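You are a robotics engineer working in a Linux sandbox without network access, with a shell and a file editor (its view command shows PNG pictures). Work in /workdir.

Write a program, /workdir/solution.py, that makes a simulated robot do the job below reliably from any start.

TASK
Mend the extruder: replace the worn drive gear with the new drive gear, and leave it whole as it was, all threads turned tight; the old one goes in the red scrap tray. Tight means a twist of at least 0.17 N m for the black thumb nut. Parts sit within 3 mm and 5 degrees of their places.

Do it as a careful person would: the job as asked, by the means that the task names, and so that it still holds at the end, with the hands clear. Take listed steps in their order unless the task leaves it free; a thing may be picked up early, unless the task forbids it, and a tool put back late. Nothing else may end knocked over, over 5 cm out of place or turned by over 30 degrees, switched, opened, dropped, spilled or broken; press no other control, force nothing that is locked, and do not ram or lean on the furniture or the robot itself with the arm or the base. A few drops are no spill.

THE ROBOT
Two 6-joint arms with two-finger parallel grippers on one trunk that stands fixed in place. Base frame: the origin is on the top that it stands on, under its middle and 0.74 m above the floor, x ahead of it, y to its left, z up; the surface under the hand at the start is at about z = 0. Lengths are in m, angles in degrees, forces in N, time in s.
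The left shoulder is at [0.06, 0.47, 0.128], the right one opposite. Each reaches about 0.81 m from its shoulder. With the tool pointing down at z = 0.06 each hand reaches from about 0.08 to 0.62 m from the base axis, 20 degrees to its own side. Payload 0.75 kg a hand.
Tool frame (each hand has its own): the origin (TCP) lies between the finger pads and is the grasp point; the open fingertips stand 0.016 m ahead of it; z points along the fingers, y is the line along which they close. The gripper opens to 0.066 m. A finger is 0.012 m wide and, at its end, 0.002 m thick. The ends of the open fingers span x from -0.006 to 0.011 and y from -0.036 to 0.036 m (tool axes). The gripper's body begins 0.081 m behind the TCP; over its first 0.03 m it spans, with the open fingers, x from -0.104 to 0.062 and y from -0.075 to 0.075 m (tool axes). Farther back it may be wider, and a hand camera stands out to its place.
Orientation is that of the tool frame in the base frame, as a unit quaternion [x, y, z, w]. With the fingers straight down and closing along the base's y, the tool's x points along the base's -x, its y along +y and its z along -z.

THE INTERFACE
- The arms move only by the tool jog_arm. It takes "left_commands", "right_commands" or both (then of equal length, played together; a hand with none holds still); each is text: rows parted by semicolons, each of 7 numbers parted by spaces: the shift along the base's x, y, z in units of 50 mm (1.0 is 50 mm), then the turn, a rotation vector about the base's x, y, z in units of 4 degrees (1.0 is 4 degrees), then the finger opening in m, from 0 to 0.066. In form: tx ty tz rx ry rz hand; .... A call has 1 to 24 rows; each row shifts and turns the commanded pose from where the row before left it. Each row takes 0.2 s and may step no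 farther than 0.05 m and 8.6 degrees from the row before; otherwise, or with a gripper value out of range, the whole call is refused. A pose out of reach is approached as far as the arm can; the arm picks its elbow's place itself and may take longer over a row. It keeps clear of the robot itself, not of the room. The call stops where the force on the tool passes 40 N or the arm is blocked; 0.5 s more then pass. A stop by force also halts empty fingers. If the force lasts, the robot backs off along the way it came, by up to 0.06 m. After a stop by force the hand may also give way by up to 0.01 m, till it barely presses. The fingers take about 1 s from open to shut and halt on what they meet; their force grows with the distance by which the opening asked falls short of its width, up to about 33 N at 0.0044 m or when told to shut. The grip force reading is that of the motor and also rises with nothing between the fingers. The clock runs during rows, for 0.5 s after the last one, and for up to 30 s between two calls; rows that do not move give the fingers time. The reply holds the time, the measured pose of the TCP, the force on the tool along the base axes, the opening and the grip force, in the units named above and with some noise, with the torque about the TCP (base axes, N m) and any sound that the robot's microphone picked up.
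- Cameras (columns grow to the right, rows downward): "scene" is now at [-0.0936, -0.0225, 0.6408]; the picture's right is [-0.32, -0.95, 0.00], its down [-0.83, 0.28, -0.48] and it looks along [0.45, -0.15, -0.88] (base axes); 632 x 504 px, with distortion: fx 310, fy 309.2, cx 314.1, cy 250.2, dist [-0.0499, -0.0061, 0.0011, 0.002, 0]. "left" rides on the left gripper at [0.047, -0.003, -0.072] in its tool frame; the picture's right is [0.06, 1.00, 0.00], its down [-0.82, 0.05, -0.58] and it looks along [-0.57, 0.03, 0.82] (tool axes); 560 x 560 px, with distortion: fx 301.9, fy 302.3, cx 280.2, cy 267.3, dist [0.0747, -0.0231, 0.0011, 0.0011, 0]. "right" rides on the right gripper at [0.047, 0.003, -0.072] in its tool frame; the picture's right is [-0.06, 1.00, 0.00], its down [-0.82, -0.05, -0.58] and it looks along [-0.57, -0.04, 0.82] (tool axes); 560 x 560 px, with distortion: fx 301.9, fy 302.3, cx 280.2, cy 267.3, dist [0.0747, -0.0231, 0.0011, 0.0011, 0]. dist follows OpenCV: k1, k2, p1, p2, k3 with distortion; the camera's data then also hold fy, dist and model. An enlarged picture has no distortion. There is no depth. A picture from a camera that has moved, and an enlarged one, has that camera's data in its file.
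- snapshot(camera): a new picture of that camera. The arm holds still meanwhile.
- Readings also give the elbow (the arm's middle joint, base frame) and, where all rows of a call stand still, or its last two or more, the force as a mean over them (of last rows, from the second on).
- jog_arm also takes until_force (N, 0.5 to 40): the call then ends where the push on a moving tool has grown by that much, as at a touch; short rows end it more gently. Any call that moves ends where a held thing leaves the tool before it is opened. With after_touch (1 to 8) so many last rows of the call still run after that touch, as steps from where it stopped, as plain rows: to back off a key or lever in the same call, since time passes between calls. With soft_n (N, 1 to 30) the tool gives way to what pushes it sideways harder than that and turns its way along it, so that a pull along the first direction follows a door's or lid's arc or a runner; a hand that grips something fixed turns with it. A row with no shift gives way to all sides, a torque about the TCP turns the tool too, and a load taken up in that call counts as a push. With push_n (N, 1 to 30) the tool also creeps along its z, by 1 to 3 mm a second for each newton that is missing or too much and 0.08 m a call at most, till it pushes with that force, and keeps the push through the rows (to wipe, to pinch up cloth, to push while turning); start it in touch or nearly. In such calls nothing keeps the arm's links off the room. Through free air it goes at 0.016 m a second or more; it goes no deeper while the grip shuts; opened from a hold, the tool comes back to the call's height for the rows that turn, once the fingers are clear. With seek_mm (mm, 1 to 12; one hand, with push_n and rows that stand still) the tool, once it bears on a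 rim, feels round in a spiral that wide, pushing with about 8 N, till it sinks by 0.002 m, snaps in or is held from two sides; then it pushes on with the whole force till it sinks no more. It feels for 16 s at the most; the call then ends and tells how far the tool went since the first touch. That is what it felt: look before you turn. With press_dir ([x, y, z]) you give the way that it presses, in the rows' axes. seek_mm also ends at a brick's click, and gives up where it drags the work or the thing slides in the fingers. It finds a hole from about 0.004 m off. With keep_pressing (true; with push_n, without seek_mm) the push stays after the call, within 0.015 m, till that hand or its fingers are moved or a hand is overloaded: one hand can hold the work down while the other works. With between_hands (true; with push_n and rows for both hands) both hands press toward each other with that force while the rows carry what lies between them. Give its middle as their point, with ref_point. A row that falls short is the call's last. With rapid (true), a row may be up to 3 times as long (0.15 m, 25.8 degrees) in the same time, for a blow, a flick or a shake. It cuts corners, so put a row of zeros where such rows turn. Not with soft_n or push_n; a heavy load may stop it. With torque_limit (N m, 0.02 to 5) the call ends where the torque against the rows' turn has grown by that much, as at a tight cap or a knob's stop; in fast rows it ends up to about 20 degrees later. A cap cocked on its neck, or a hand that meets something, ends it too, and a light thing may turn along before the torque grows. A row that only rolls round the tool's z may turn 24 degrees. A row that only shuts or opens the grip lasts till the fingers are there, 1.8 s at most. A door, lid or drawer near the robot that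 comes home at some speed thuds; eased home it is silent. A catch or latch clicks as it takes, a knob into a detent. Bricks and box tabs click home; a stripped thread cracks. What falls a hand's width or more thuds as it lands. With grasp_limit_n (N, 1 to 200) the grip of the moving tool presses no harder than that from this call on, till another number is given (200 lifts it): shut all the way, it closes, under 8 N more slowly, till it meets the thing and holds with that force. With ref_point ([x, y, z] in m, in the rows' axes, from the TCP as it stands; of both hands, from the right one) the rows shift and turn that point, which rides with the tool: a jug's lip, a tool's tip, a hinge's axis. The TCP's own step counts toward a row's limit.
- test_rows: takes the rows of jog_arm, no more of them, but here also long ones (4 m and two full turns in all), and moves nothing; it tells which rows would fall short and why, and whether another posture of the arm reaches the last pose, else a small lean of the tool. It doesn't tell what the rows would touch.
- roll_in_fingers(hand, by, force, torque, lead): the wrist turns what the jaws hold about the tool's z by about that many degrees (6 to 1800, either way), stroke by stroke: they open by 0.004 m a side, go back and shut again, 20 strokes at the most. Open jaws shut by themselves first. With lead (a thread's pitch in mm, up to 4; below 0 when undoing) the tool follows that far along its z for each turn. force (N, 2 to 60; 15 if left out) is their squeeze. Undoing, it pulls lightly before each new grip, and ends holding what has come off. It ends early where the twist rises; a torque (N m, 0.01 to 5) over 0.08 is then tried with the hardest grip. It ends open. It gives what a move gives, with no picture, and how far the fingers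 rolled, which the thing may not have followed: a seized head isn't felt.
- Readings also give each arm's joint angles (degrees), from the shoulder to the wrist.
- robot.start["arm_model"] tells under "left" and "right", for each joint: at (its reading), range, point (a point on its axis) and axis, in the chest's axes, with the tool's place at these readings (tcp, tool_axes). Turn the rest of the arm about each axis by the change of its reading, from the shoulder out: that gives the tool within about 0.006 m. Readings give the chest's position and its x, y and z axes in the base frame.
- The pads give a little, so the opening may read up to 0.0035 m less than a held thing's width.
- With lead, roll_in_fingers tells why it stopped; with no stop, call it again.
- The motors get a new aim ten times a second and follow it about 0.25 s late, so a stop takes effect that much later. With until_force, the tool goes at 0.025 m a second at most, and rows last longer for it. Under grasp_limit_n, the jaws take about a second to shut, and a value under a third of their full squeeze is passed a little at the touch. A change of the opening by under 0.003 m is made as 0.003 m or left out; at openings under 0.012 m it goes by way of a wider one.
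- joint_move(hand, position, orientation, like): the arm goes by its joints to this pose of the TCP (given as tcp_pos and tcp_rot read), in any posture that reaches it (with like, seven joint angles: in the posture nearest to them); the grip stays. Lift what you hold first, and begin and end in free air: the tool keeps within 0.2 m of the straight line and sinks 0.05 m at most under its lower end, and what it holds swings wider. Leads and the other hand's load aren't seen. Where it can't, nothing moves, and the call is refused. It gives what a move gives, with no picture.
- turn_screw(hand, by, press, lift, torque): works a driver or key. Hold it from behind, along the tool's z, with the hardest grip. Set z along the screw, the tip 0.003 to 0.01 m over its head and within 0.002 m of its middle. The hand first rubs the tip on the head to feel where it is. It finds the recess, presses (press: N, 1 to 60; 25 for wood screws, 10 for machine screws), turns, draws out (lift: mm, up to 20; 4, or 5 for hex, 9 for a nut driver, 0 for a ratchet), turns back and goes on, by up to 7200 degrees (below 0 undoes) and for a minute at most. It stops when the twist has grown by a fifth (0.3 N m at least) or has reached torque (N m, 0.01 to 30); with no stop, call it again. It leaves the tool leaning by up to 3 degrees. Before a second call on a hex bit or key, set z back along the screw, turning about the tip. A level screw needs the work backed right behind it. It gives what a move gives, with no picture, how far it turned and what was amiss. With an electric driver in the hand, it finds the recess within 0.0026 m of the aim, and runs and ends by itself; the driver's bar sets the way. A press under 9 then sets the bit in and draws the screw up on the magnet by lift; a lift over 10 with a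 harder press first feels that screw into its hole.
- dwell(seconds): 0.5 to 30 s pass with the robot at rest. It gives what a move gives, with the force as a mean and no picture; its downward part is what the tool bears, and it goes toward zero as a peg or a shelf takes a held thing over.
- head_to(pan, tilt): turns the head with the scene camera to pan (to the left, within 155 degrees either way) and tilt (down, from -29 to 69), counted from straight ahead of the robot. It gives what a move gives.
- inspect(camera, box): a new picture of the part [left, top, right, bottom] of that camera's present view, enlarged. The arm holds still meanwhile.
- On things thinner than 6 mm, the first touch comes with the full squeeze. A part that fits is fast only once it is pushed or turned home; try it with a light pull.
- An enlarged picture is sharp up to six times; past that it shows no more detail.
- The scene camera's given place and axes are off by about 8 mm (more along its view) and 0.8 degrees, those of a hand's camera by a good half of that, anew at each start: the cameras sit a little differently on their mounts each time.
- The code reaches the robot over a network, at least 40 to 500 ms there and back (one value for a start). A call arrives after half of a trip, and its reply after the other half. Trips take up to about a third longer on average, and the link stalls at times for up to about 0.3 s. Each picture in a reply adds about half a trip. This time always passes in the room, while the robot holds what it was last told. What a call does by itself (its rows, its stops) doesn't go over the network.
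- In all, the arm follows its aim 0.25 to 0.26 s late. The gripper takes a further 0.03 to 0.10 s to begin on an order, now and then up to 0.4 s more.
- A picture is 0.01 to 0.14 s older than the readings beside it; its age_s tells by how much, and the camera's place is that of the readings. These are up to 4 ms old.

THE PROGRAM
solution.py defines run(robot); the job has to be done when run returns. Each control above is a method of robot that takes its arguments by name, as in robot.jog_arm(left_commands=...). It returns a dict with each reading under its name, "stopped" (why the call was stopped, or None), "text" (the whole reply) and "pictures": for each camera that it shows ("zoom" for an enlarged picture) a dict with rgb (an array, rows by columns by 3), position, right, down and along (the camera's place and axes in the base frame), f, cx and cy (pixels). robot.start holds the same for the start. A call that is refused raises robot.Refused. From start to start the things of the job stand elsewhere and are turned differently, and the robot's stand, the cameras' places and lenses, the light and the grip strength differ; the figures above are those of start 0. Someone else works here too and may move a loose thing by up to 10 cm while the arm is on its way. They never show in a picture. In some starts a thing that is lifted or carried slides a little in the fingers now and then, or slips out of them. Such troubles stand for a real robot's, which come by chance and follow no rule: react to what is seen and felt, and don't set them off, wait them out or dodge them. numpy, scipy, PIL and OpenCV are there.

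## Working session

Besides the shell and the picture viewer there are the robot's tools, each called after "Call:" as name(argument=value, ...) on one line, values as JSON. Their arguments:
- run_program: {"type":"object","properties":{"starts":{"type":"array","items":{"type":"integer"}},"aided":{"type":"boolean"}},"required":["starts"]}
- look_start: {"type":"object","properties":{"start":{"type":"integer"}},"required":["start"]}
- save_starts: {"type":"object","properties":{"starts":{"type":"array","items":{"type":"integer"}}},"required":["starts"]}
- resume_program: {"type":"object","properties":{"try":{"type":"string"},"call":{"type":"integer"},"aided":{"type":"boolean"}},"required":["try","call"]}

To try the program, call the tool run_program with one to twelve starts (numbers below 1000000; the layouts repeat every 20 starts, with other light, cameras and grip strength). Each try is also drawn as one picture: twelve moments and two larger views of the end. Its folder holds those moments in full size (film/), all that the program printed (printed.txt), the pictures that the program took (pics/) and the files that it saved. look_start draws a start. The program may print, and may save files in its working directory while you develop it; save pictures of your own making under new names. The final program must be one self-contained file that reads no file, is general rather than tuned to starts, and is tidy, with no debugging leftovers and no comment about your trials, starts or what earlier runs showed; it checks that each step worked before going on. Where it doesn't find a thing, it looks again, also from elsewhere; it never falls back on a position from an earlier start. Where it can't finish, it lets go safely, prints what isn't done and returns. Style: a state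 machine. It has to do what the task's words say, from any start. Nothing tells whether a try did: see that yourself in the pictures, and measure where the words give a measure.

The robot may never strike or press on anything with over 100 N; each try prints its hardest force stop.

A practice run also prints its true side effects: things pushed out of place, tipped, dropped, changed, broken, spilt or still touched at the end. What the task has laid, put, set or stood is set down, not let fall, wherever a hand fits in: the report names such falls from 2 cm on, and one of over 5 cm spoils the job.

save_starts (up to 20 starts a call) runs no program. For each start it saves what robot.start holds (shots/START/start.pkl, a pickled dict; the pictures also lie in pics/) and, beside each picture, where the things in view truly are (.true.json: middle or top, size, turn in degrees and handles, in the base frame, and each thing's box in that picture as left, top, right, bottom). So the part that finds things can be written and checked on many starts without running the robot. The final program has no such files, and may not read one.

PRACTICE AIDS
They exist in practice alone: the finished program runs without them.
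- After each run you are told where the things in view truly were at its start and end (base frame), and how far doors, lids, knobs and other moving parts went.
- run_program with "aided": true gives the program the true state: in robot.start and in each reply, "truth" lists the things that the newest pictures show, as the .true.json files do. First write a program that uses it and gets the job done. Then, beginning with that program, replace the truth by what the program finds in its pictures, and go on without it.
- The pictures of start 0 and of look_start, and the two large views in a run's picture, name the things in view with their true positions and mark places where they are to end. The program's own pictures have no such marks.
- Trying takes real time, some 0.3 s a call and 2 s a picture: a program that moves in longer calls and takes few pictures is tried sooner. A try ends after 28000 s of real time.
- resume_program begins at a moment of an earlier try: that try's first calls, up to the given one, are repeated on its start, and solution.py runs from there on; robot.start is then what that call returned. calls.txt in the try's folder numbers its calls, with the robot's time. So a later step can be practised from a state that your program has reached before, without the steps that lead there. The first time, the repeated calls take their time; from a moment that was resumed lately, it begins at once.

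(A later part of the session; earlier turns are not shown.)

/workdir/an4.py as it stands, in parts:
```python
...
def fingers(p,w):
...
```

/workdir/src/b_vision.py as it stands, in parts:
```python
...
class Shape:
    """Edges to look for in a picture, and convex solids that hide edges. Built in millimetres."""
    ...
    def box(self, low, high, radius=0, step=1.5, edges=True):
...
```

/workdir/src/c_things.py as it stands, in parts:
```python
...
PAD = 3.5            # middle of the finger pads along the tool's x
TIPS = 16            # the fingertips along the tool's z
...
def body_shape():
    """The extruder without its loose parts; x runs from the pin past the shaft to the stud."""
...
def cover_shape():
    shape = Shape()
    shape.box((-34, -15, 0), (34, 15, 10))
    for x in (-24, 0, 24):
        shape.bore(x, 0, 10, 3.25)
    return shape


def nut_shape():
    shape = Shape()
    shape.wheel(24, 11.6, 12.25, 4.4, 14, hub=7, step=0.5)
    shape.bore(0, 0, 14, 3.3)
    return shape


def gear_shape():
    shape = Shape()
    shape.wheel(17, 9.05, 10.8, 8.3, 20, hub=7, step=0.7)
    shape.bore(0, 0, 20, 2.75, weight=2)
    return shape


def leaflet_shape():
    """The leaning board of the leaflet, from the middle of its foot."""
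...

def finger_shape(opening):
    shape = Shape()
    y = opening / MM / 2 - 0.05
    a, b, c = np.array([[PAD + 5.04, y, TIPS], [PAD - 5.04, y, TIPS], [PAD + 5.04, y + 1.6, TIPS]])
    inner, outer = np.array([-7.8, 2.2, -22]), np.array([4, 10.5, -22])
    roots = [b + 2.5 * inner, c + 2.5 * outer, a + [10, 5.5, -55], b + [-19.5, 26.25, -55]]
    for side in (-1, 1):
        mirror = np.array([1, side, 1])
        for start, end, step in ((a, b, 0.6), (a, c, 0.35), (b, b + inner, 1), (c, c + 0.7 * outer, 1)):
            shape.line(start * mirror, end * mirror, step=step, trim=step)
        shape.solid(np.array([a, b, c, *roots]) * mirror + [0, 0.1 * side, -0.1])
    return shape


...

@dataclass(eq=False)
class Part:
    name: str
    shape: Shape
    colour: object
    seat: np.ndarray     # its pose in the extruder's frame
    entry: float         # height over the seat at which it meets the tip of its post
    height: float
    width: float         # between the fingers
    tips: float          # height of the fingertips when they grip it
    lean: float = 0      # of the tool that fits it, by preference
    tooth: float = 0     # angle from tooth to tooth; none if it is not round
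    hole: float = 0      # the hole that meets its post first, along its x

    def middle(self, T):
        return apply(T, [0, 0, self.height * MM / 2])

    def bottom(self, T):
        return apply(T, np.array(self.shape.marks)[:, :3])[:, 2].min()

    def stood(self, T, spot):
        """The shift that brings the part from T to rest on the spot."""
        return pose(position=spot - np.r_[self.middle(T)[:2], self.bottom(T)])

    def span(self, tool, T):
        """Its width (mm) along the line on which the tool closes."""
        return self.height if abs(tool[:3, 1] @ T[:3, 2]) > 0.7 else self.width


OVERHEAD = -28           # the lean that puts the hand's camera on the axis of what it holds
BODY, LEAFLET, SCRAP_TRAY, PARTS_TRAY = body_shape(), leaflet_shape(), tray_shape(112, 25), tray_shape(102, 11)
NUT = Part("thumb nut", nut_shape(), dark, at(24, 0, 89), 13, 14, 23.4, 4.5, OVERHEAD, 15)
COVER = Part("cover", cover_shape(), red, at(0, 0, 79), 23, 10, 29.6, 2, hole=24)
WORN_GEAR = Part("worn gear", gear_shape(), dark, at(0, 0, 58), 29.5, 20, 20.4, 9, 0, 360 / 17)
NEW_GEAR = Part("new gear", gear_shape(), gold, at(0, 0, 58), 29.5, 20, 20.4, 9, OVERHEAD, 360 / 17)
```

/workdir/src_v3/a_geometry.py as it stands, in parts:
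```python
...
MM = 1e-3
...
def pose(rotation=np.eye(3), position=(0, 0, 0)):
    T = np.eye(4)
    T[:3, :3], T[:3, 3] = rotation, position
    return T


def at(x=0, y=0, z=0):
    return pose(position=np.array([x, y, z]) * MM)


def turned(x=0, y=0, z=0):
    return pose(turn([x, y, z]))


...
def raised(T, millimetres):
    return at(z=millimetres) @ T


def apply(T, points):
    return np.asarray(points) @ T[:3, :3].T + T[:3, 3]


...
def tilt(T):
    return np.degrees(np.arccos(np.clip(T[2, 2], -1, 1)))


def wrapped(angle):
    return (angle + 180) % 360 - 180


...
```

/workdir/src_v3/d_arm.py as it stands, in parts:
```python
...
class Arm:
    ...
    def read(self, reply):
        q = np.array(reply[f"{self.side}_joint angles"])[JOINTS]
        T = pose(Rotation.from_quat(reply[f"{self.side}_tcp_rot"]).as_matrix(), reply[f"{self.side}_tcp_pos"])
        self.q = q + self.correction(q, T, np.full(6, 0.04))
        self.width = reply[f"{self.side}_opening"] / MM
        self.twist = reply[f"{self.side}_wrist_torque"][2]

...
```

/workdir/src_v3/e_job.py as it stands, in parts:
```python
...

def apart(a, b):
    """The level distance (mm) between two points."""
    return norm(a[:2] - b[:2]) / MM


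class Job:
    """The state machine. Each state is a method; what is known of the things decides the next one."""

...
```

```bash
cd /workdir && cat devrun.py mk.sh brief.sh devlib.py t5.py mont.py; ls runs | tail -20; diff src/b_vision.py src_v3/b_vision.py; diff src/c_things.py src_v3/c_things.py
```

```text
# ---- development harness
import pickle,glob,time,sys,traceback
np.set_printoptions(precision=2, suppress=True, linewidth=170)
RESUME=None;STOP=None;MAXSET=None
PARTS={p.name:p for p in(NUT,COVER,WORN_GEAR,NEW_GEAR)}
TRUE={'thumb nut':'black thumb nut','cover':'extruder cover','worn gear':'worn drive gear','new gear':'new drive gear'}
class Tap:
    def __init__(s,robot): s.robot=robot;s.start=robot.start;s.Refused=robot.Refused;s.n=0;s.truth={};s.last={};s.pics=0;s.t=0
    def __getattr__(s,name):
        def call(**kw):
            s.n+=1;r=getattr(s.robot,name)(**kw);s.last=r;s.t=r.get('t',s.t);s.pics+=bool(r.get('pictures'))
            for t in r.get('truth',[]):
                o=s.truth.get(t['name']);s.truth[t['name']]=t
                if o and 'centre' in t and t['name'] not in TRUE.values():
                    d=np.array(t['centre'])-o['centre']
                    if norm(d)>.0035 or abs(wrapped(t['yaw']-o['yaw']))>3.5: log('MOVED',t['name'],d*1e3,t['yaw']-o['yaw'],t['tilt'],'hands',np.array(r['left_tcp_pos']),np.array(r['right_tcp_pos']))
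            TEXTS.append('#%d %s %s\n%s'%(s.n,name,kw,r['text']))
            if r.get('stopped'): log('STOP',r['stopped'])
            ex=[l for l in r['text'].split('\n') if not l.startswith(('left','right','chest','head pan','t:','stopped')) and 'times; it has' not in l and l.strip()]
            if ex: log('SAID',ex)
            return r
        return call
LOG=[];TEXTS=[];TAP=None
def log(*a):
    LOG.append('%4d %5.0f '%(TAP.n,TAP.t)+' '.join(('%.2f'%x if isinstance(x,(float,np.floating)) else str(x)) for x in a))
def tru(name):
    t=TAP.truth.get(TRUE.get(name,name));return t and (t.get('centre'),t['yaw'],t.get('tilt'))
import types
sys.modules['devsol']=_m=types.ModuleType('devsol')
for _c in(Arm,View,Shape): _c.__module__='devsol';setattr(_m,_c.__name__,_c)
class P(pickle.Pickler):
    def persistent_id(s,o):
        if isinstance(o,Part): return o.name
        if isinstance(o,Tap): return 'tap'
class U(pickle.Unpickler):
    def persistent_load(s,k): return TAP if k=='tap' else PARTS[k]
    def find_class(s,m,n): return globals()[n] if n in('Arm','View','Shape') else super().find_class(m,n)
def wrap(cls,name,after):
    f=getattr(cls,name,None)
    if f is None: return
    def g(self,*a,**k):
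        r=f(self,*a,**k);after(self,r,*a,**k);return r
    g.__name__=name;setattr(cls,name,g)
def rel(T): return np.r_[T[:3,3]*1e3,heading(T),tilt(T)]
VIEWS=[]
def keep(view,shape,T,tag,score,blockers=()):
    VIEWS.append(dict(n=TAP.n,pic=TAP.pics,tag=tag,score=score,T=T,pose=view.pose.copy(),f=view.f,c=view.centre,blockers=[b[1] for b in view.blockers]))
    im=view.rgb[...,::-1].copy()
    try:
        for p in view.project(apply(T,visible(view,shape,T,blockers)[0])): cv2.circle(im,(int(p[0]*8),int(p[1]*8)),6,(0,255,0),-1,cv2.LINE_AA,3)
    except Exception: pass
    cv2.putText(im,'%d %s %.2f'%(TAP.n,tag,score),(4,22),0,.7,(0,255,255),2)
    cv2.imwrite('v%04d_%s.jpg'%(TAP.n,tag.replace(' ','')),im,[1,80])
wrap(Search,'locate',lambda s,r,*a,**k:(log(' locate',r[1],gap(s.guess@MIDDLE,r[0]@MIDDLE)),keep(s.view,s.shape,r[0],'body',r[1],s.blockers)))
wrap(Job,'find_part',lambda s,r,v,p,g,d,reach=0:(log(' part',p.name,r[1],gap(g,r[0]),tru(p.name) or ''),keep(v,p.shape,r[0],p.name,r[1])) if d[0]>.5 else 0)
wrap(Arm,'calibrate',lambda s,r,*a:log(' cal',s.side,r[1],rel(r[0]),s.calibration))
wrap(Job,'height_on_post',lambda s,r,v,p,*a,**k:log(' height',p.name,r,tru(p.name) or ''))
wrap(Job,'see_held',lambda s,r,*a,**k:log(' held',r,s.in_hand[:3,3]*1e3,s.in_hand[:3,2],'w',s.holder.width))
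wrap(Job,'shut_on',lambda s,r,a,p,T:log(' shut',p.name,a.width,s.in_hand[:3,3]*1e3,a.q))
wrap(Job,'grip_nut',lambda s,r,a,*x:log(' grip',a.width,s.rise,r[:3,3]*1e3,rel(s.extruder),tru('extruder') or ''))
wrap(Job,'find_extruder',lambda s,r:log(' scene',rel(s.extruder),tru('extruder') or ''))
wrap(Job,'find_leaflet',lambda s,r:log(' leaflet',s.obstacles[37:38],tru('extruder leaflet') or ''))
wrap(Job,'comes_along',lambda s,r,*a:log(' comes',r))
wrap(Arm,'sight_fingers',lambda s,r:log(' fingers',None if r is None else apply(moved(s.mount,s.calibration[6:]),r)*1e3-[PAD,0,TIPS]))
wrap(Job,'free_spot',lambda s,r,*a:log(' spot',r))
wrap(Job,'engage',lambda s,r:log(' ENGAGED',s.held.name,s.off_seat()))
wrap(Job,'lower',lambda s,r:log(' lowered',s.held.name,s.off_seat()))
wrap(Job,'lose',lambda s,r,p,T:log('LOST',p.name,rel(T),tru(p.name) or ''))
wrap(Job,'strangers',lambda s,r,v,p:(log(' strangers',np.array(r)*1e3,tru(p.name) or ''),cv2.imwrite('v%04d_wide.jpg'%TAP.n,v.rgb[...,::-1])))
wrap(Job,'find_tray',lambda s,r,v,c,z:log(' tray',c.__name__,r*1e3,tru('red scrap tray' if c is red else 'blue parts tray') or ''))
wrap(Job,'plan_pick',lambda s,r,p:log(' plan',r[0].side,r[1][:3,3]*1e3,r[1][:3,2],r[0].inverse(r[1])))
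JOB=None
def after_push(a,r,*x,**k):
    j=JOB;log('   push',gap(a.pose,x[-1])[:3],'F',np.array(TAP.last[a.side+'_wrist_force']),'tw',a.twist,'w',a.width,*(('off',j.off_seat()) if j.holder is a and j.scrapped else ()))
wrap(Arm,'push',after_push)
wrap(Arm,'spin',lambda a,r,x,*y,**k:log('   spin',x,'roll',a.roll(),'F',np.array(TAP.last[a.side+'_wrist_force']),'tw',a.twist,'w',a.width) if not a.opening else 0)
wrap(Arm,'settle',lambda a,r,T,*x,**k:log('   settle',gap(a.pose,T)[:3]))
MOVES=[];VERBOSE=0
_follow=Arm.follow
def follow(a,way,free,**k):
    q0,aim0,lag0=a.q,a.aim,a.lag.copy();r=_follow(a,way,free,**k)
    MOVES.append(dict(n=TAP.n,side=a.side,q0=q0,aim0=aim0,way=way,q=a.q,aim=a.aim,lag=lag0,free=free,stopped=r,w=a.width,J=a.forward(a.q)[1]))
    if VERBOSE: log('     mv',int(free),'want',(way[-1]-q0)[:5],'got',(a.q-q0)[:5],'lead',(a.aim-a.q)[:5],'lag',a.lag[[1,2,7,8]])
    return r
Arm.follow=follow
class Stop(Exception): pass
class Dev(Job):
    def enter(self,state):
        with open('snap_%04d.pkl'%TAP.n,'wb') as f: P(f).dump({k:v for k,v in vars(self).items()})
        log('==',state.__name__,self.held.name if self.held else '');print(TAP.n,end=' ')
        if state.__name__==STOP: raise Stop
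        def logged():
            try: state()
            except (Setback,self.robot.Refused) as e:
                log('SETBACK',e);raise
        logged.__name__=state.__name__
        Job.enter(self,logged)
def run(robot):
    global TAP,JOB,MAX_SETBACKS
    TAP=Tap(robot);t0=time.process_time()
    if MAXSET: MAX_SETBACKS=MAXSET
    if RESUME:
        JOB=Dev.__new__(Dev);TAP.n=RESUME[2]
        vars(JOB).update(U(open('/workdir/runs/%03d_start%d/snap_%04d.pkl'%RESUME,'rb')).load())
    else: JOB=Dev(TAP)
    try: JOB.run()
    except Stop: pass
    except Exception: log(traceback.format_exc());raise
    finally:
        open('texts.txt','w').write('\n'.join(TEXTS));open('log.txt','w').write('\n'.join(LOG)+'\n');pickle.dump(VIEWS,open('views.pkl','wb'));pickle.dump(MOVES,open('moves.pkl','wb'));print('calls',TAP.n,'pics',TAP.pics,'cpu %.0f'%(time.process_time()-t0))
# usage: sh mk.sh final | sh mk.sh 'RESUME=(27,100);MAXSET=1'
cd /workdir
cat src/[a-z]_*.py > solution.py
if [ "$1" != final ]; then cat devrun.py >> solution.py; echo "$1" >> solution.py; fi
python3 -c "import solution"
for d in runs/$1_start*; do echo "#### $d  $(tail -1 $d/printed.txt)"; grep -E 'SETBACK|LOST|MOVED|STOP|Error' $d/log.txt | cut -c1-170; grep -E 'twist on|mended|not done' $d/printed.txt; done
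import sys,pickle,glob,json,numpy as np
sys.path.insert(0,'/workdir')
import solution as S
from solution import *
class Dummy: n=0;t=0;pics=0;truth={}
S.TAP=Dummy()
def snap(run,start,call): 
    j=S.Dev.__new__(S.Dev);vars(j).update(S.U(open('/workdir/runs/%03d_start%d/snap_%04d.pkl'%(run,start,call),'rb')).load());return j
def moves(run,start): return pickle.load(open('/workdir/runs/%03d_start%d/moves.pkl'%(run,start),'rb'))
def views(run,start): return pickle.load(open('/workdir/runs/%03d_start%d/views.pkl'%(run,start),'rb'))
def picture(f):
    p=json.load(open(f[:-4]+'.json'));p['rgb']=cv2.imread(f)[...,::-1];return p
import sys,pickle,numpy as np
np.set_printoptions(precision=2,suppress=True,linewidth=200)
r,s,a,b=map(int,sys.argv[1:5])
for m in pickle.load(open('runs/%03d_start%d/moves.pkl'%(r,s),'rb')):
    if a<=m['n']<=b:
        J=m['J'];print(m['n'],m['side'][0],int(m['free']),'want',(J@(m['way'][-1]-m['q0']))[:3],'miss',(J@(m['q']-m['way'][-1]))[:3],'lead0',(J@(m['aim0']-m['q0']))[:3],'lead',(J@(m['aim']-m['q']))[:3],(m['aim']-m['q'])[:3],'lag',m['lag'][[0,1,2,7,8]],m['stopped'] and 'STOP')
import sys, cv2, numpy as np
def mont(files, out, cols=3, size=520, rot=()):
    ims=[]
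    for i,f in enumerate(files):
        im=cv2.imread(f) if isinstance(f,str) else f
        if i in rot: im=im[::-1,::-1].copy()
        s=size/max(im.shape[:2])
        im=cv2.resize(im,None,fx=s,fy=s,interpolation=cv2.INTER_AREA if s<1 else cv2.INTER_CUBIC)
        c=np.zeros((size,size,3),np.uint8); c[:im.shape[0],:im.shape[1]]=im[:size,:size]
        if isinstance(f,str): cv2.putText(c,'/'.join(f.split('/')[-3::2])[:-4],(3,14),0,0.45,(0,255,255),1)
        ims.append(c)
    while len(ims)%cols: ims.append(np.zeros((size,size,3),np.uint8))
    cv2.imwrite(out,np.vstack([np.hstack(ims[i:i+cols]) for i in range(0,len(ims),cols)]))
if __name__=='__main__':
    mont([f for f in sys.argv[4:] if __import__("os").path.exists(f)],sys.argv[1],int(sys.argv[2]),int(sys.argv[3]))
036_start1
036_start3
036_start5
037_start0
037_start1
037_start2
037_start5
038_start2
039_start1
039_start2
039_start3
039_start5
040_start10
040_start11
040_start12
040_start4
040_start6
040_start7
040_start8
040_start9
56,59c56,58
<     def patches(self, colour, z):
<         """Pose and side lengths (mm, longer first) of each patch of a colour that lies at height z."""
<         mask = colour(*np.moveaxis(self.balanced, 2, 0)).astype(np.uint8)
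<         mask = cv2.morphologyEx(mask, cv2.MORPH_CLOSE, np.ones((3, 3), np.uint8))
---
>     def patches(self, mask, z):
>         """Centre and side lengths (mm, longer first) of each patch of the mask, taken to lie at height z."""
>         mask = cv2.morphologyEx(mask.astype(np.uint8), cv2.MORPH_CLOSE, np.ones((3, 3), np.uint8))
61,62c60,61
<         for outline in cv2.findContours(mask, cv2.RETR_EXTERNAL, cv2.CHAIN_APPROX_NONE)[0]:
<             if len(outline) >= 8:
---
>         for outline in cv2.findContours(mask, cv2.RETR_CCOMP, cv2.CHAIN_APPROX_NONE)[0]:
>             if len(outline) >= 8 and cv2.contourArea(outline, True) < 0:       # not a hole
64,65c63,64
<                 centre, sides, yaw = cv2.minAreaRect(points.astype(np.float32))
<                 found.append((at(*centre) @ turned(z=yaw), np.sort(sides)[::-1]))
---
>                 centre, sides, _ = cv2.minAreaRect(points.astype(np.float32))
>                 found.append((np.r_[np.array(centre) * MM, z], np.sort(sides)[::-1]))
68,78c67,80
<     def spots(self, colour, size, blockers):
<         """Places just over the table that show a spot of this colour and size (mm), each with its strength."""
<         grid = np.moveaxis(np.mgrid[-200:550:3, -500:500:3, 10:11], 0, -1)[:, :, 0] * MM
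<         picture = colour(*np.moveaxis(self.balanced, 2, 0)).astype(np.float32)
<         like = cv2.remap(picture, self.project(grid).astype(np.float32), None, cv2.INTER_LINEAR)
<         for blocker, B in [*self.blockers, *blockers]:
<             like[like > 0] *= ~blocker.hides(apply(inv(B), self.eye), apply(inv(B), grid[like > 0]), 3 * MM)
<         inner, outer = (cv2.GaussianBlur(like, (0, 0), size / k) for k in (12, 4))
<         strength = inner - 1.3 * outer
<         peaks = (strength >= cv2.dilate(strength, np.ones((11, 11)))) & (strength > 0.1)
<         return list(zip(grid[peaks], strength[peaks]))
---
>     def coloured(self, colour, z):
>         return self.patches(colour(*np.moveaxis(self.balanced, 2, 0)), z)
> 
>     def blots(self, size):
>         """The centres of patches on the table that differ from what is round them and are about so long (mm)."""
>         width = min(int(0.05 * self.f / self.eye[2]), 100) * 2 + 1
>         ground = cv2.medianBlur(self.rgb, width) + 8.0
>         contrast = np.abs(np.log((cv2.GaussianBlur(self.rgb, (0, 0), 1) + 8.0) / ground)).max(axis=2)
>         found = []
>         for level in (0.6, 0.4, 0.25):
>             found += [centre for centre, sides in self.patches(contrast > level, 0.01)
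>                       if 0.7 * size < sides[0] < size + 20 and 12 < sides[1] < 50
>                       and all(norm(centre - other) > 0.012 for other in found)]
>         return found
119,121c121,122
<         """A hole right through: its rims, the lower one also as far as it shows inside."""
<         for z in (z0, z1):
<             self.ring(x, 0, z, radius, weight=weight)
---
>         """A hole right through: its upper rim, and the lower one as far as it shows inside."""
>         self.ring(x, 0, z1, radius, weight=weight)
124,126c125,126
<     def wheel(self, teeth, root, tip, z0, z1, hub, step):
<         """A toothed wheel on a hub. The ridges of its teeth count only in views from the side or from below."""
<         a, up = np.arange(2 * teeth) * np.pi / teeth, np.array([0, 0, 1])
---
>     def star(self, teeth, root, tip, z0, z1, step):
>         a = np.arange(2 * teeth) * np.pi / teeth
128,136c128,131
<         flanks = unit(np.cross(np.roll(corners, -1, axis=0) - corners, up))
<         for k, corner in enumerate(corners):
<             self.line(corners[k - 1] + z1 * up, corner + z1 * up, flanks[k - 1], up, step=step, trim=0.6)
<             self.line(corners[k - 1] + z0 * up, corner + z0 * up, flanks[k - 1], -up, step=step, trim=0.6)
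<             if k % 2 == 0:
<                 self.line(corner + z0 * up, corner + z1 * up, flanks[k - 1] - 1.3 * up, flanks[k] - 1.3 * up, step=2)
<         for out in unit(corners):
<             foot, along = hub * out, 0.3 * np.cross(up, out)
<             self.line(foot - along, foot + along, out - 0.6 * up, -up, trim=0)
---
>         for p, q in zip(corners, np.roll(corners, -1, axis=0)):
>             flank = unit(np.cross(q - p, [0, 0, 1]))
>             self.line(p + [0, 0, z1], q + [0, 0, z1], step=step, trim=0.6)
>             self.line(p + [0, 0, z0], q + [0, 0, z0], flank, (0, 0, -1), step=step, trim=0.6)
138d132
<         self.rod(0, 0, 0, z0, hub)
149,152d142
< 
<     def clearance(self, points):
<         """The least distance (mm) from the solids to the points; below zero if one is inside."""
<         return min((points @ planes[:, :3].T + planes[:, 3]).max(axis=1).min() for planes in self.solids) / MM
36c36
<     shape.wheel(24, 11.6, 12.25, 4.4, 14, hub=7, step=0.5)
---
>     shape.star(24, 11.6, 12.25, 4.4, 14, step=0.5)
43c43
<     shape.wheel(17, 9.05, 10.8, 8.3, 20, hub=7, step=0.7)
---
>     shape.star(17, 9.05, 10.8, 8.3, 20, step=0.7)
44a45
>     shape.rod(0, 0, 0, 8, 7, weight=0)
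54,63d54
<     shape.solid([*corners + [0.5, 0, 0], *corners * [0, 1, 0] + [190, 0, 0]])
<     return shape
< 
< 
< def tray_shape(side, height):
<     """The walls of a tray."""
<     shape, half = Shape(), side / 2
<     for inner, outer in ((-half, 5 - half), (half - 5, half)):
<         shape.box((inner, -half, -9), (outer, half, height), edges=False)
<         shape.box((-half, inner, -9), (half, outer, height), edges=False)
81,88d71
< def finger_points(opening):
<     """Points all over the fingers when they are so far (mm) apart."""
<     tip = np.array([[[x, y, 0] for x in np.linspace(-5, 5, 6)] for y in (0, 1.6)]).reshape(-1, 3)
<     root = np.array([[[x, y, -55] for x in np.linspace(-24.5, 15, 6)] for y in (5.5, 28)]).reshape(-1, 3)
<     points = np.vstack([tip + u * (root - tip) for u in np.linspace(0, 1, 15)]) + [PAD, opening / 2, TIPS]
<     return np.r_[points, points * [1, -1, 1]] * MM
< 
< 
97,104d79
< def gold(r, g, b):
<     return (r > 1.5 * b) & (g > 1.25 * b) & (g > 0.55 * r)
< 
< 
< def dark(r, g, b):
<     return np.clip(2 - 2.4 * np.maximum(np.maximum(r, g), b), 0, 1)
< 
< 
109d83
<     colour: object
112a87
>     length: float
119,132d93
<     def middle(self, T):
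<         return apply(T, [0, 0, self.height * MM / 2])
< 
<     def bottom(self, T):
<         return apply(T, np.array(self.shape.marks)[:, :3])[:, 2].min()
< 
<     def stood(self, T, spot):
<         """The shift that brings the part from T to rest on the spot."""
<         return pose(position=spot - np.r_[self.middle(T)[:2], self.bottom(T)])
< 
<     def span(self, tool, T):
<         """Its width (mm) along the line on which the tool closes."""
<         return self.height if abs(tool[:3, 1] @ T[:3, 2]) > 0.7 else self.width
< 
135,139c96,100
< BODY, LEAFLET, SCRAP_TRAY, PARTS_TRAY = body_shape(), leaflet_shape(), tray_shape(112, 25), tray_shape(102, 11)
< NUT = Part("thumb nut", nut_shape(), dark, at(24, 0, 89), 13, 14, 23.4, 4.5, OVERHEAD, 15)
< COVER = Part("cover", cover_shape(), red, at(0, 0, 79), 23, 10, 29.6, 2, hole=24)
< WORN_GEAR = Part("worn gear", gear_shape(), dark, at(0, 0, 58), 29.5, 20, 20.4, 9, 0, 360 / 17)
< NEW_GEAR = Part("new gear", gear_shape(), gold, at(0, 0, 58), 29.5, 20, 20.4, 9, OVERHEAD, 360 / 17)
---
> BODY = body_shape()
> NUT = Part("thumb nut", nut_shape(), at(24, 0, 89), 13, 14, 25, 23.4, 4.5, OVERHEAD, 15)
> COVER = Part("cover", cover_shape(), at(0, 0, 79), 23, 10, 68, 29.6, 2, hole=24)
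> WORN_GEAR = Part("worn gear", gear_shape(), at(0, 0, 58), 29.5, 20, 22, 20.4, 9, 0, 360 / 17)
> NEW_GEAR = Part("new gear", gear_shape(), at(0, 0, 58), 29.5, 20, 22, 20.4, 9, OVERHEAD, 360 / 17)
```

```bash
cd /workdir && ls runs/040_start12 | grep -v '^v0' | head -40; grep -n -E 'SETBACK|LOST|MOVED|STOP|==|strangers' runs/040_start12/log.txt | cut -c1-220 | tail -50; ls runs/040_start12/pics | tail -30; cat runs/040_start12/printed.txt | tail -30
```

```text
calls.txt
film
film.png
log.txt
moves.pkl
pics
printed.txt
snap_0000.pkl
snap_0005.pkl
snap_0134.pkl
snap_0144.pkl
snap_0161.pkl
snap_0171.pkl
snap_0205.pkl
snap_0220.pkl
snap_0231.pkl
snap_0232.pkl
snap_0233.pkl
snap_0238.pkl
snap_0270.pkl
snap_0275.pkl
snap_0306.pkl
snap_0310.pkl
snap_0339.pkl
solution.py
texts.txt
views.pkl
111: 134   234 == park thumb nut
119: 144   252 == take_off 
132: 161   282 == park cover
140: 171   299 == take_off 
166: 205   375 == scrap worn gear
175: 220   400 == pick_up 
184: 231   424 == fit new gear
185: 232   427 STOP stopped in row 9 (left hand): the held thing left the tool; the commanded pose is now the measured one
187: 232   427 SETBACK the left arm was stopped: stopped in row 9 (left hand): the held thing left the tool; the commanded pose is now the measured one
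188: 232   427 == regroup new gear
190: 233   429 LOST new gear [233.62 223.94 121.89   2.04   1.  ] ([0.323, 0.173, 0.011], -172.0, 90)
191: 233   429 == survey 
197: 238   439 == search 
198: 238   439  strangers [[ 162.19   57.17   10.  ]
208: 240   446  strangers [[178.18 115.18  10.  ]] ([0.323, 0.173, 0.011], -172.0, 90)
210: 243   450  strangers [[ 214.56 -104.77   10.  ]
216: 248   454  strangers [[ 115.9  -441.83   10.  ]
220: 252   460  strangers [] ([0.323, 0.173, 0.011], -172.0, 90)
221: 255   465  strangers [[197.62 107.99  10.  ]
229: 261   471  strangers [[284.26 221.61  10.  ]] ([0.323, 0.173, 0.011], -172.0, 90)
231: 264   476  strangers [[394.14 432.75  10.  ]
237: 269   481  strangers [[502.66 227.11  10.  ]] ([0.323, 0.173, 0.011], -172.0, 90)
239: 270   481 SETBACK the new gear is not to be found
240: 270   481 == regroup 
241: 270   481 == survey 
247: 275   488 == search 
248: 275   488  strangers [[-199.56   44.89   10.  ]
259: 277   495  strangers [[140.23  58.31  10.  ]
263: 281   499  strangers [[  44.13 -416.     10.  ]
269: 286   505  strangers [] ([0.323, 0.173, 0.011], -172.0, 90)
270: 289   511  strangers [[ -42.61 -395.94   10.  ]] ([0.323, 0.173, 0.011], -172.0, 90)
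272: 292   515  strangers [[ 217.61 -455.28   10.  ]
283: 298   521  strangers [[-117.22 -296.75   10.  ]
287: 302   526  strangers [[415.84  33.41  10.  ]
291: 306   530  strangers [] ([0.323, 0.173, 0.011], -172.0, 90)
292: 306   530 SETBACK the new gear is not to be found
293: 306   530 == regroup 
294: 306   530 == survey 
300: 310   536 == search 
301: 310   536  strangers [[ 423.9   200.07   10.  ]
308: 312   542  strangers [[178.86 114.54  10.  ]
312: 316   548  strangers [] ([0.323, 0.173, 0.011], -172.0, 90)
313: 319   552  strangers [[529.06 397.07  10.  ]
317: 325   564  strangers [[ 139.89   36.21   10.  ]
327: 331   570  strangers [[198.67 191.38  10.  ]] ([0.323, 0.173, 0.011], -172.0, 90)
329: 334   574  strangers [[395.61 435.8   10.  ]
333: 338   578  strangers [[501.96 228.48  10.  ]] ([0.323, 0.173, 0.011], -172.0, 90)
335: 339   578 SETBACK the new gear is not to be found
336: 339   578 == regroup 
337: 339   578 == withdraw 
363_zoom.json
363_zoom.png
364_zoom.json
364_zoom.png
365_zoom.json
365_zoom.png
369_zoom.json
369_zoom.png
371_zoom.json
371_zoom.png
372_zoom.json
372_zoom.png
373_zoom.json
373_zoom.png
374_zoom.json
374_zoom.png
376_zoom.json
376_zoom.png
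377_zoom.json
377_zoom.png
379_zoom.json
379_zoom.png
380_zoom.json
380_zoom.png
381_zoom.json
381_zoom.png
383_zoom.json
383_zoom.png
384_zoom.json
384_zoom.png
0 survey
5 unscrew
134 park
144 take_off
161 park
171 take_off
205 scrap
220 pick_up
231 fit
  the left arm was stopped: stopped in row 9 (left hand): the held thing left the tool; the commanded pose is now the measured one
232 regroup
  the new gear is missing
233 survey
238 search
  the new gear is not to be found
270 regroup
270 survey
275 search
  the new gear is not to be found
306 regroup
306 survey
310 search
  the new gear is not to be found
339 regroup
339 withdraw
not done: the new gear is not fitted, the cover is not fitted, the thumb nut is not fitted, the nut is not tight
calls 341 pics 118 cpu 41
```

```bash
cd /workdir && ls runs/040_start12/v02[3-9]* | tr '\n' ' '; python3 mont.py tmp/m.png 3 560 runs/040_start12/v0238_wide.jpg runs/040_start12/v0240_wide.jpg runs/040_start12/v0243_wide.jpg runs/040_start12/v0252_wide.jpg runs/040_start12/v0255_wide.jpg runs/040_start12/v0261_wide.jpg; cat runs/040_start12/calls.txt | sed -n 228,245p | cut -c1-150
```

```text
runs/040_start12/v0231_newgear.jpg runs/040_start12/v0238_wide.jpg runs/040_start12/v0240_wide.jpg runs/040_start12/v0241_newgear.jpg runs/040_start12/v0243_wide.jpg runs/040_start12/v0244_newgear.jpg runs/040_start12/v0245_newgear.jpg runs/040_start12/v0246_newgear.jpg runs/040_start12/v0248_wide.jpg runs/040_start12/v0249_newgear.jpg runs/040_start12/v0250_newgear.jpg runs/040_start12/v0252_wide.jpg runs/040_start12/v0255_wide.jpg runs/040_start12/v0256_newgear.jpg runs/040_start12/v0257_newgear.jpg runs/040_start12/v0258_newgear.jpg runs/040_start12/v0259_newgear.jpg runs/040_start12/v0261_wide.jpg runs/040_start12/v0262_newgear.jpg runs/040_start12/v0264_wide.jpg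 runs/040_start12/v0265_newgear.jpg runs/040_start12/v0266_newgear.jpg runs/040_start12/v0267_newgear.jpg runs/040_start12/v0269_wide.jpg runs/040_start12/v0270_newgear.jpg runs/040_start12/v0275_wide.jpg runs/040_start12/v0277_wide.jpg runs/040_start12/v0278_newgear.jpg runs/040_start12/v0279_newgear.jpg runs/040_start12/v0281_wide.jpg runs/040_start12/v0282_newgear.jpg runs/040_start12/v0283_newgear.jpg runs/040_start12/v0284_newgear.jpg runs/040_start12/v0286_wide.jpg runs/040_start12/v0289_wide.jpg runs/040_start12/v0290_newgear.jpg runs/040_start12/v0292_wide.jpg runs/040_start12/v0293_newgear.jpg runs/040_start12/v0294_newgear.jpg runs/040_start12/v0295_newgear.jpg runs/040_start12/v0296_newgear.jpg runs/040_start12/v0298_wide.jpg runs/040_start12/v0299_newgear.jpg 228 420.4 s inspect
229 422.0 s jog_arm
230 424.0 s jog_arm
231 424.3 s inspect
232 427.3 s jog_arm
233 428.9 s jog_arm
234 434.6 s jog_arm
235 437.3 s jog_arm
236 438.6 s head_to
237 438.9 s snapshot
238 439.4 s inspect
239 445.7 s jog_arm
240 446.0 s inspect
241 446.5 s inspect
242 449.7 s jog_arm
243 450.0 s inspect
244 450.5 s inspect
245 451.1 s inspect
```

View /workdir/tmp/m.png

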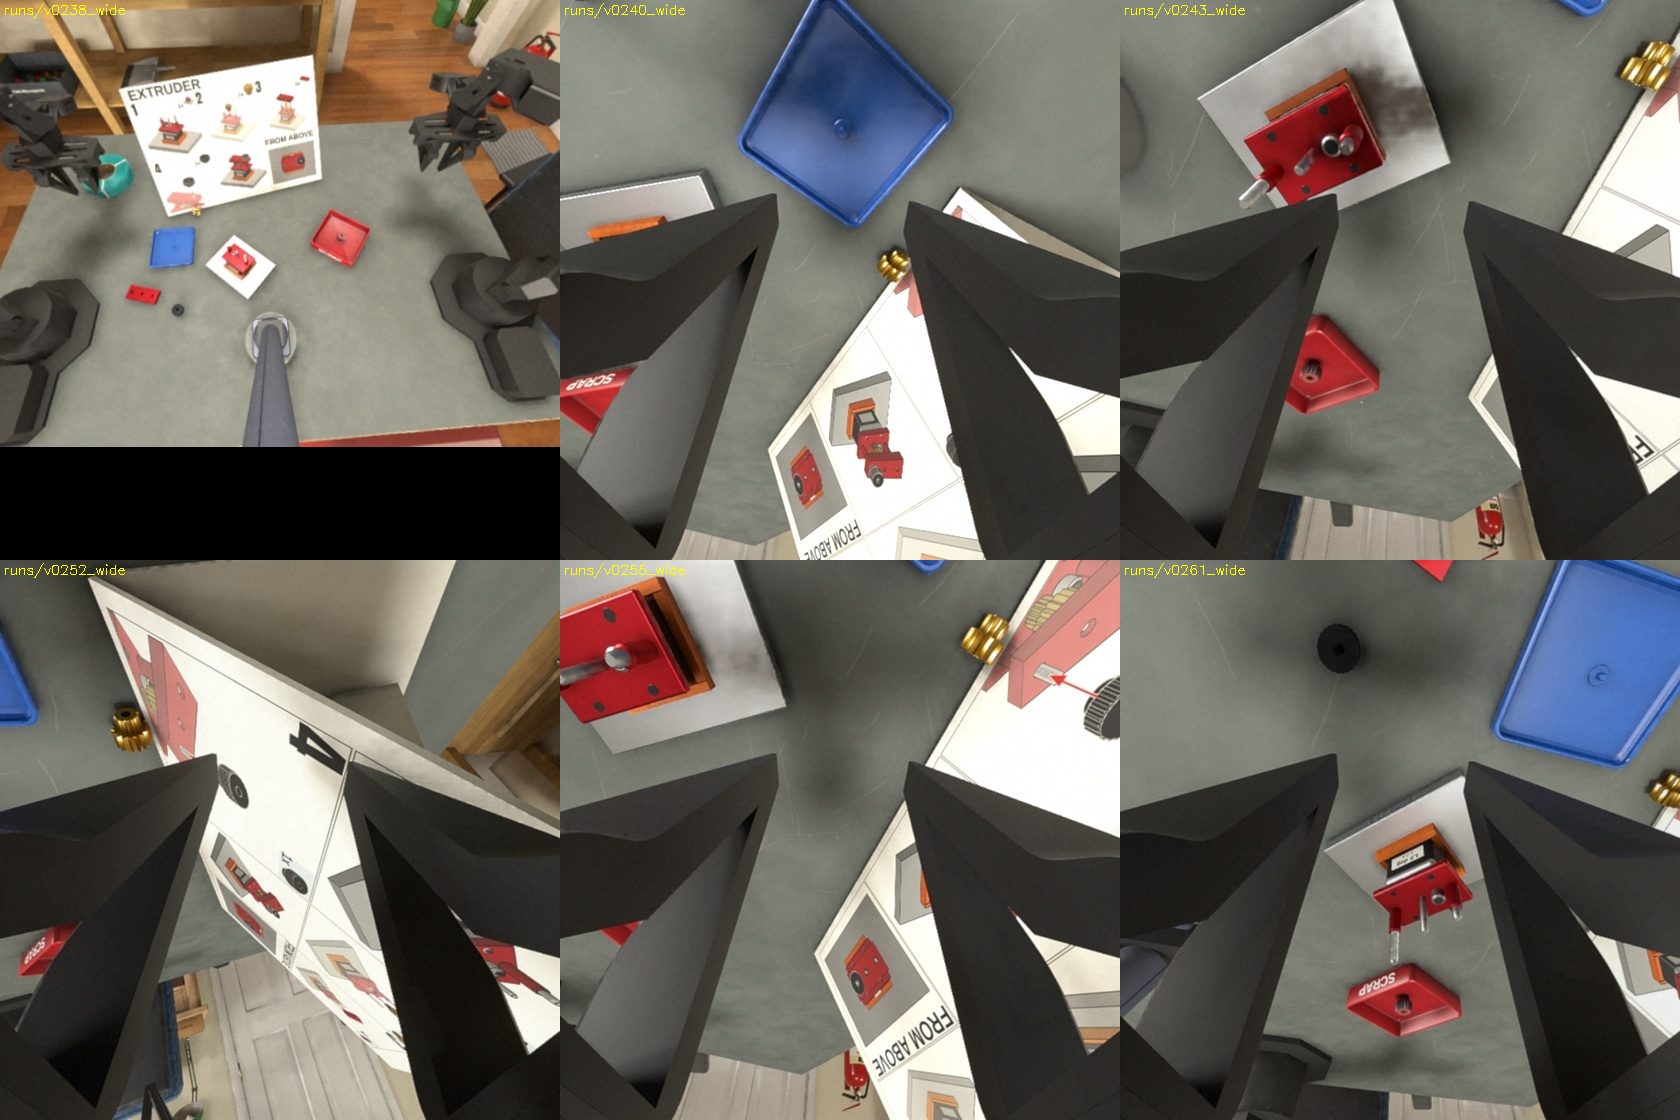

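```bash
cd /workdir && for s in 040_start6 040_start4 040_start9 039_start2; do echo == $s; tac runs/$s/log.txt | awk '/ grip /{n++} n<1' | tac | grep -E 'spin -4' | awk '{printf "%s ", $(NF-2)}'; echo; tac runs/$s/log.txt | grep -m2 ' grip ' | cut -c1-200; tail -4 runs/$s/log.txt | cut -c1-200; grep -E 'spin 1?[0-9]{2,3}\.' runs/$s/log.txt | head -3 | cut -c1-150;  done
```

```text
== 040_start6
0.26 0.31 0.26 0.22 0.17 
 443   817  grip 23.70 0 [ 1.55  0.   22.33] [270.34  71.12   1.34 -59.31   0.25] ([0.26, 0.063, 0.051], -61.0, 0)
 431   798  grip 23.70 0 [ 0.14  0.   21.68] [270.28  71.2    1.34 -59.33   0.24] ([0.26, 0.063, 0.051], -61.0, 0)
 450   826 == check 
 453   831  locate 0.76 [-1.29  0.26 -0.56 -0.27  0.16 -1.17]
 453   831  height cover 0.05 ([0.259, 0.064, 0.084], -62.0, 0)
 453   831  height thumb nut 0.41 ([0.27, 0.042, 0.096], 70.0, 0)
  27    61    spin 300.00 roll 150.41 F [-3.6  7.5 -7.1] tw -0.04 w 22.90
  35    77    spin 300.00 roll 150.01 F [-0.3  3.7 -2. ] tw -0.04 w 23.50
  43    92    spin 300.00 roll 149.62 F [-1.6  1.2 -0.8] tw -0.05 w 23.70
== 040_start4
0.26 0.42 0.47 
 359   712  grip 23.10 0 [ 1.92  0.   23.16] [ 271.52   43.4     1.32 -101.48    0.48] ([0.283, 0.04, 0.051], -102.0, 0)
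 349   696  grip 23.10 0.36 [ 0.41  0.   21.85] [ 271.43   43.74    0.72 -101.78    0.71] ([0.283, 0.04, 0.051], -102.0, 0)
 364   718 == check 
 367   723  locate 0.77 [-0.02  0.19 -0.97 -0.27  0.06 -0.03]
 367   723  height cover 0.33 ([0.283, 0.041, 0.084], -102.0, 0)
 367   723  height thumb nut 0.59 ([0.278, 0.017, 0.096], -20.0, 0)
  27    61    spin 300.00 roll 150.51 F [-7.8 18.2 -1.7] tw -0.04 w 22.90
  35    79    spin 300.00 roll 150.11 F [-2.2  5.  -0.3] tw -0.09 w 23.50
  46   101    spin 300.00 roll 150.40 F [-3.7 11.3 -1.3] tw -0.03 w 23.80
== 040_start9
0.26 0.27 0.21 0.18 0.04 0.22 0.35 0.42 
 787  1319  grip 23.70 0.04 [ 1.41  0.   23.38] [ 137.26   -3.34    1.04 -132.      0.82] ([0.14, -0.002, 0.051], -133.0, 0)
 778  1306  grip 23.00 0.26 [ 0.88  0.   20.81] [ 137.53   -2.62    1.09 -132.34    0.82] ([0.141, -0.002, 0.051], -133.0, 0)
 797  1331 == check 
 800  1337  locate 0.76 [-1.53  0.33  0.23  0.03  0.72 -1.05]
 800  1337  height cover 0 ([0.14, -0.001, 0.084], -133.0, 0)
 800  1337  height thumb nut 0 ([0.124, -0.019, 0.096], -108.0, 0)
  29    73    spin 67.50 roll -53.21 F [2.7 9.9 5.4] tw -0.05 w 22.80
  36    83    spin 67.50 roll -52.81 F [ 0.6  2.3 -0.3] tw -0.01 w 23.00
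  45    95    spin 67.50 roll -53.00 F [1.5 8.2 3.7] tw -0.06 w 23.20
== 039_start2
0.02 0.20 0.26 0.36 0.39 
 400   711  grip 23.50 0 [ 1.5   0.   22.66] [370.15 -24.07   0.36 -71.18   0.75] ([0.362, -0.016, 0.051], -71.0, 0)
 389   694  grip 23.50 0.66 [ 0.33  0.   21.04] [370.9  -24.1    1.5  -71.3    0.61] ([0.362, -0.016, 0.051], -71.0, 0)
 407   718 == check 
 410   723  locate 0.83 [ 0.29 -0.47  0.45 -0.09 -0.01  0.06]
 410   723  height cover 0.09 ([0.362, -0.015, 0.084], -71.0, 0)
 410   723  height thumb nut 0 ([0.37, -0.038, 0.096], 163.0, 0)
  31    68    spin 300.00 roll 149.29 F [ 7.  10.1  4.1] tw -0.03 w 22.70
  39    83    spin 300.00 roll 149.80 F [-4.8 -6.1 -0.1] tw -0.06 w 23.20
  47    97    spin 300.00 roll 149.21 F [-2.3 -3.4 -0.7] tw -0.07 w 23.80
```

```bash
cd /workdir && cat > tmp/edit1.py <<'EOF'
import re
p='src/a_geometry.py'; s=open(p).read()
s=s.replace('''def wrapped(angle):''','''def apart(a, b):
    """The level distance (mm) between two points or poses."""
    a, b = (x[:2, 3] if x.ndim == 2 else x[:2] for x in (a, b))
    return norm(a - b) / MM


def wrapped(angle):''')
open(p,'w').write(s)

p='src/c_things.py'; s=open(p).read()
a=s.index('@dataclass(eq=False)\nclass Part')
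s=s[:a]+'''@dataclass(eq=False)
class Tray:
    colour: object
    side: float
    height: float
    floor: float

    @cached_property
    def shape(self):
        """Its walls."""
        shape, half = Shape(), self.side / 2
        for inner, outer in ((-half, 5 - half), (half - 5, half)):
            shape.box((inner, -half, -9), (outer, half, self.height), edges=False)
            shape.box((-half, inner, -9), (half, outer, self.height), edges=False)
        return shape


@dataclass(eq=False)
class Part:
    name: str
    shape: Shape
    colour: object
    seat: np.ndarray     # its pose in the extruder's frame
    entry: float         # height over the seat at which it meets the tip of its post
    height: float
    width: float
    waist: float         # the height at which it is gripped
    lean: float = 0      # of the tool that fits it, by preference
    tooth: float = 0     # angle from tooth to tooth; none if it is not round
    hole: float = 0      # the hole that meets its post first, along its x

    def middle(self, T):
        return apply(T, [0, 0, self.height * MM / 2])

    def bottom(self, T):
        return apply(T, np.array(self.shape.marks)[:, :3])[:, 2].min()

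    def stood(self, T, spot):
        """The shift that brings the part from T to rest on the spot."""
        return pose(position=spot - np.r_[self.middle(T)[:2], self.bottom(T)])

    def span(self, in_hand):
        """Its width (mm) between the fingers."""
        return self.height if abs(in_hand[1, 2]) > 0.7 else self.width

    def attitude(self, T):
        """0 if it is upright, 1 if it lies on its side, 2 if it is upside down."""
        return round(tilt(T) / 90) if self.tooth else 0

    def grasps(self, T, along=0):
        """Poses of the tool that grip the part at T, in groups that differ only by a turn about its axis."""
        attitude, bottom = self.attitude(T), self.bottom(T)
        waist = T @ at(along, 0, self.waist) @ turned(y=-90 * attitude)
        groups = [[0], [180]] if not self.tooth else [[0], [90], [180], [270]] if attitude == 1 else [range(0, 360, 15)]
        for lean in {self.lean, *range(-35, 46, 10), 0}:
            lowest = bottom / MM + 2 + 4 * np.cos(np.radians(lean)) + 5 * abs(np.sin(np.radians(lean)))
            pads = raised(waist, max(lowest - waist[2, 3] / MM, 0))
            for yaws in groups:
                yield [pads @ turned(z=yaw) @ turned(y=180 - lean) @ at(-PAD, 0, 4 - TIPS) for yaw in yaws]

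    def slant(self, in_hand, lean):
        """By how much the held part is off upright when the tool leans so."""
        return tilt(turned(y=180 - lean) @ in_hand)


OVERHEAD = -28           # the lean that puts the hand's camera on the axis of what it holds
BODY, LEAFLET = body_shape(), leaflet_shape()
SCRAP_TRAY, PARTS_TRAY = Tray(red, 112, 25, 4), Tray(blue, 102, 11, 6)
NUT = Part("thumb nut", nut_shape(), dark, at(24, 0, 89), 13, 14, 23.4, 9.5, OVERHEAD, 15)
COVER = Part("cover", cover_shape(), red, at(0, 0, 79), 23, 10, 29.6, 6, hole=24)
WORN_GEAR = Part("worn gear", gear_shape(), dark, at(0, 0, 58), 29.5, 20, 20.4, 13.5, 0, 360 / 17)
NEW_GEAR = Part("new gear", gear_shape(), gold, at(0, 0, 58), 29.5, 20, 20.4, 14, OVERHEAD, 360 / 17)
'''
a=s.index('def tray_shape'); b=s.index('def finger_shape')
s=s[:a]+s[b:]
open(p,'w').write(s)
EOF
python3 tmp/edit1.py; grep -n "tray " runs/040_start*/log.txt | cut -c1-170 | head -40
```

```text
runs/040_start10/log.txt:5:   8     7  tray red [ 283.69 -213.72   18.  ] ([0.279, -0.228, 0.013], -59.0, 0)
runs/040_start10/log.txt:6:   8     7  tray blue [292.51 195.98   8.  ] ([0.288, 0.181, 0.006], -89.0, 0)
runs/040_start10/log.txt:148: 163   282  tray red [ 275.24 -229.92   18.  ] ([0.279, -0.228, 0.013], -59.0, 0)
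runs/040_start10/log.txt:156: 176   299  tray red [ 274.97 -229.73   18.  ] ([0.28, -0.227, 0.013], -59.0, 0)
runs/040_start11/log.txt:5:   5     8  tray red [ 229.36 -138.04   18.  ] ([0.219, -0.136, 0.013], -96.0, 0)
runs/040_start11/log.txt:6:   5     8  tray blue [268.16 257.94   8.  ] ([0.255, 0.25, 0.006], -96.0, 0)
runs/040_start11/log.txt:148: 183   365  tray red [ 218.2  -135.52   18.  ] ([0.219, -0.136, 0.013], -96.0, 0)
runs/040_start11/log.txt:157: 197   391  tray red [ 217.98 -135.71   18.  ] ([0.219, -0.136, 0.013], -96.0, 0)
runs/040_start12/log.txt:5:   5     8  tray red [ 214.76 -180.     18.  ] ([0.222, -0.182, 0.013], -126.0, 0)
runs/040_start12/log.txt:6:   5     8  tray blue [226.56 224.46   8.  ] ([0.229, 0.224, 0.006], -88.0, 0)
runs/040_start12/log.txt:167: 208   381  tray red [ 224.93 -183.81   18.  ] ([0.222, -0.182, 0.013], -126.0, 0)
runs/040_start12/log.txt:174: 220   400  tray red [ 224.94 -182.83   18.  ] ([0.222, -0.181, 0.013], -126.0, 0)
runs/040_start12/log.txt:195: 238   439  tray red [ 220.69 -177.05   18.  ] ([0.222, -0.181, 0.013], -126.0, 0)
runs/040_start12/log.txt:196: 238   439  tray blue [231.57 225.57   8.  ] ([0.229, 0.223, 0.006], -88.0, 0)
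runs/040_start12/log.txt:245: 275   488  tray red [ 219.56 -177.9    18.  ] ([0.222, -0.181, 0.013], -126.0, 0)
runs/040_start12/log.txt:246: 275   488  tray blue [230.73 224.5    8.  ] ([0.229, 0.223, 0.006], -88.0, 0)
runs/040_start12/log.txt:298: 310   536  tray red [ 220.35 -177.98   18.  ] ([0.222, -0.181, 0.013], -126.0, 0)
runs/040_start12/log.txt:299: 310   536  tray blue [231.51 224.28   8.  ] ([0.229, 0.223, 0.006], -88.0, 0)
runs/040_start4/log.txt:5:   5     8  tray red [ 212.81 -173.15   18.  ] ([0.221, -0.168, 0.013], -84.0, 0)
runs/040_start4/log.txt:6:   5     8  tray blue [225.71 184.68   8.  ] ([0.231, 0.191, 0.006], -104.0, 0)
runs/040_start4/log.txt:144: 166   339  tray red [ 216.38 -166.15   18.  ] ([0.221, -0.168, 0.013], -84.0, 0)
runs/040_start4/log.txt:152: 179   360  tray red [ 216.37 -166.3    18.  ] ([0.221, -0.168, 0.013], -84.0, 0)
runs/040_start6/log.txt:5:   6     8  tray red [ 290.64 -114.17   18.  ] ([0.276, -0.123, 0.013], -111.0, 0)
runs/040_start6/log.txt:6:   6     8  tray blue [318.09 244.38   8.  ] ([0.302, 0.235, 0.006], -59.0, 0)
runs/040_start6/log.txt:143: 166   330  tray red [ 277.27 -123.48   18.  ] ([0.276, -0.123, 0.013], -111.0, 0)
runs/040_start6/log.txt:144: 168   333  tray red [ 276.01 -127.17   18.  ] ([0.276, -0.123, 0.013], -111.0, 0)
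runs/040_start6/log.txt:150: 179   352  tray red [ 276.27 -127.33   18.  ] ([0.276, -0.123, 0.013], -111.0, 0)
runs/040_start6/log.txt:167: 195   383  tray red [ 285.93 -116.18   18.  ] ([0.276, -0.123, 0.013], -111.0, 0)
runs/040_start6/log.txt:168: 195   383  tray blue [313.75 242.91   8.  ] ([0.302, 0.235, 0.006], -59.0, 0)
runs/040_start7/log.txt:5:   7     7  tray red [ 268.68 -238.86   18.  ] ([0.275, -0.232, 0.013], -100.0, 0)
runs/040_start7/log.txt:6:   7     7  tray blue [287.79 187.59   8.  ] ([0.299, 0.194, 0.006], -74.0, 0)
runs/040_start7/log.txt:143: 164   268  tray red [ 272.91 -235.5    18.  ] ([0.275, -0.232, 0.013], -100.0, 0)
runs/040_start7/log.txt:151: 177   285  tray red [ 272.99 -235.6    18.  ] ([0.275, -0.232, 0.013], -100.0, 0)
runs/040_start8/log.txt:5:   5     8  tray red [ 311.16 -234.23   18.  ] ([0.294, -0.224, 0.013], -95.0, 0)
runs/040_start8/log.txt:6:   5     8  tray blue [295.86 184.38   8.  ] ([0.282, 0.184, 0.006], -81.0, 0)
runs/040_start8/log.txt:142: 174   285  tray red [ 293.51 -227.42   18.  ] ([0.294, -0.224, 0.013], -95.0, 0)
runs/040_start8/log.txt:149: 186   302  tray red [ 293.51 -227.49   18.  ] ([0.294, -0.224, 0.013], -95.0, 0)
runs/040_start8/log.txt:207: 249   417  tray red [ 295.66 -230.8    18.  ] ([0.294, -0.224, 0.013], -95.0, 0)
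runs/040_start8/log.txt:208: 249   417  tray blue [280.14 188.43   8.  ] ([0.282, 0.185, 0.006], -81.0, 0)
runs/040_start9/log.txt:5:   5     8  tray red [ 223.74 -186.71   18.  ] ([0.229, -0.192, 0.013], -90.0, 0)
```

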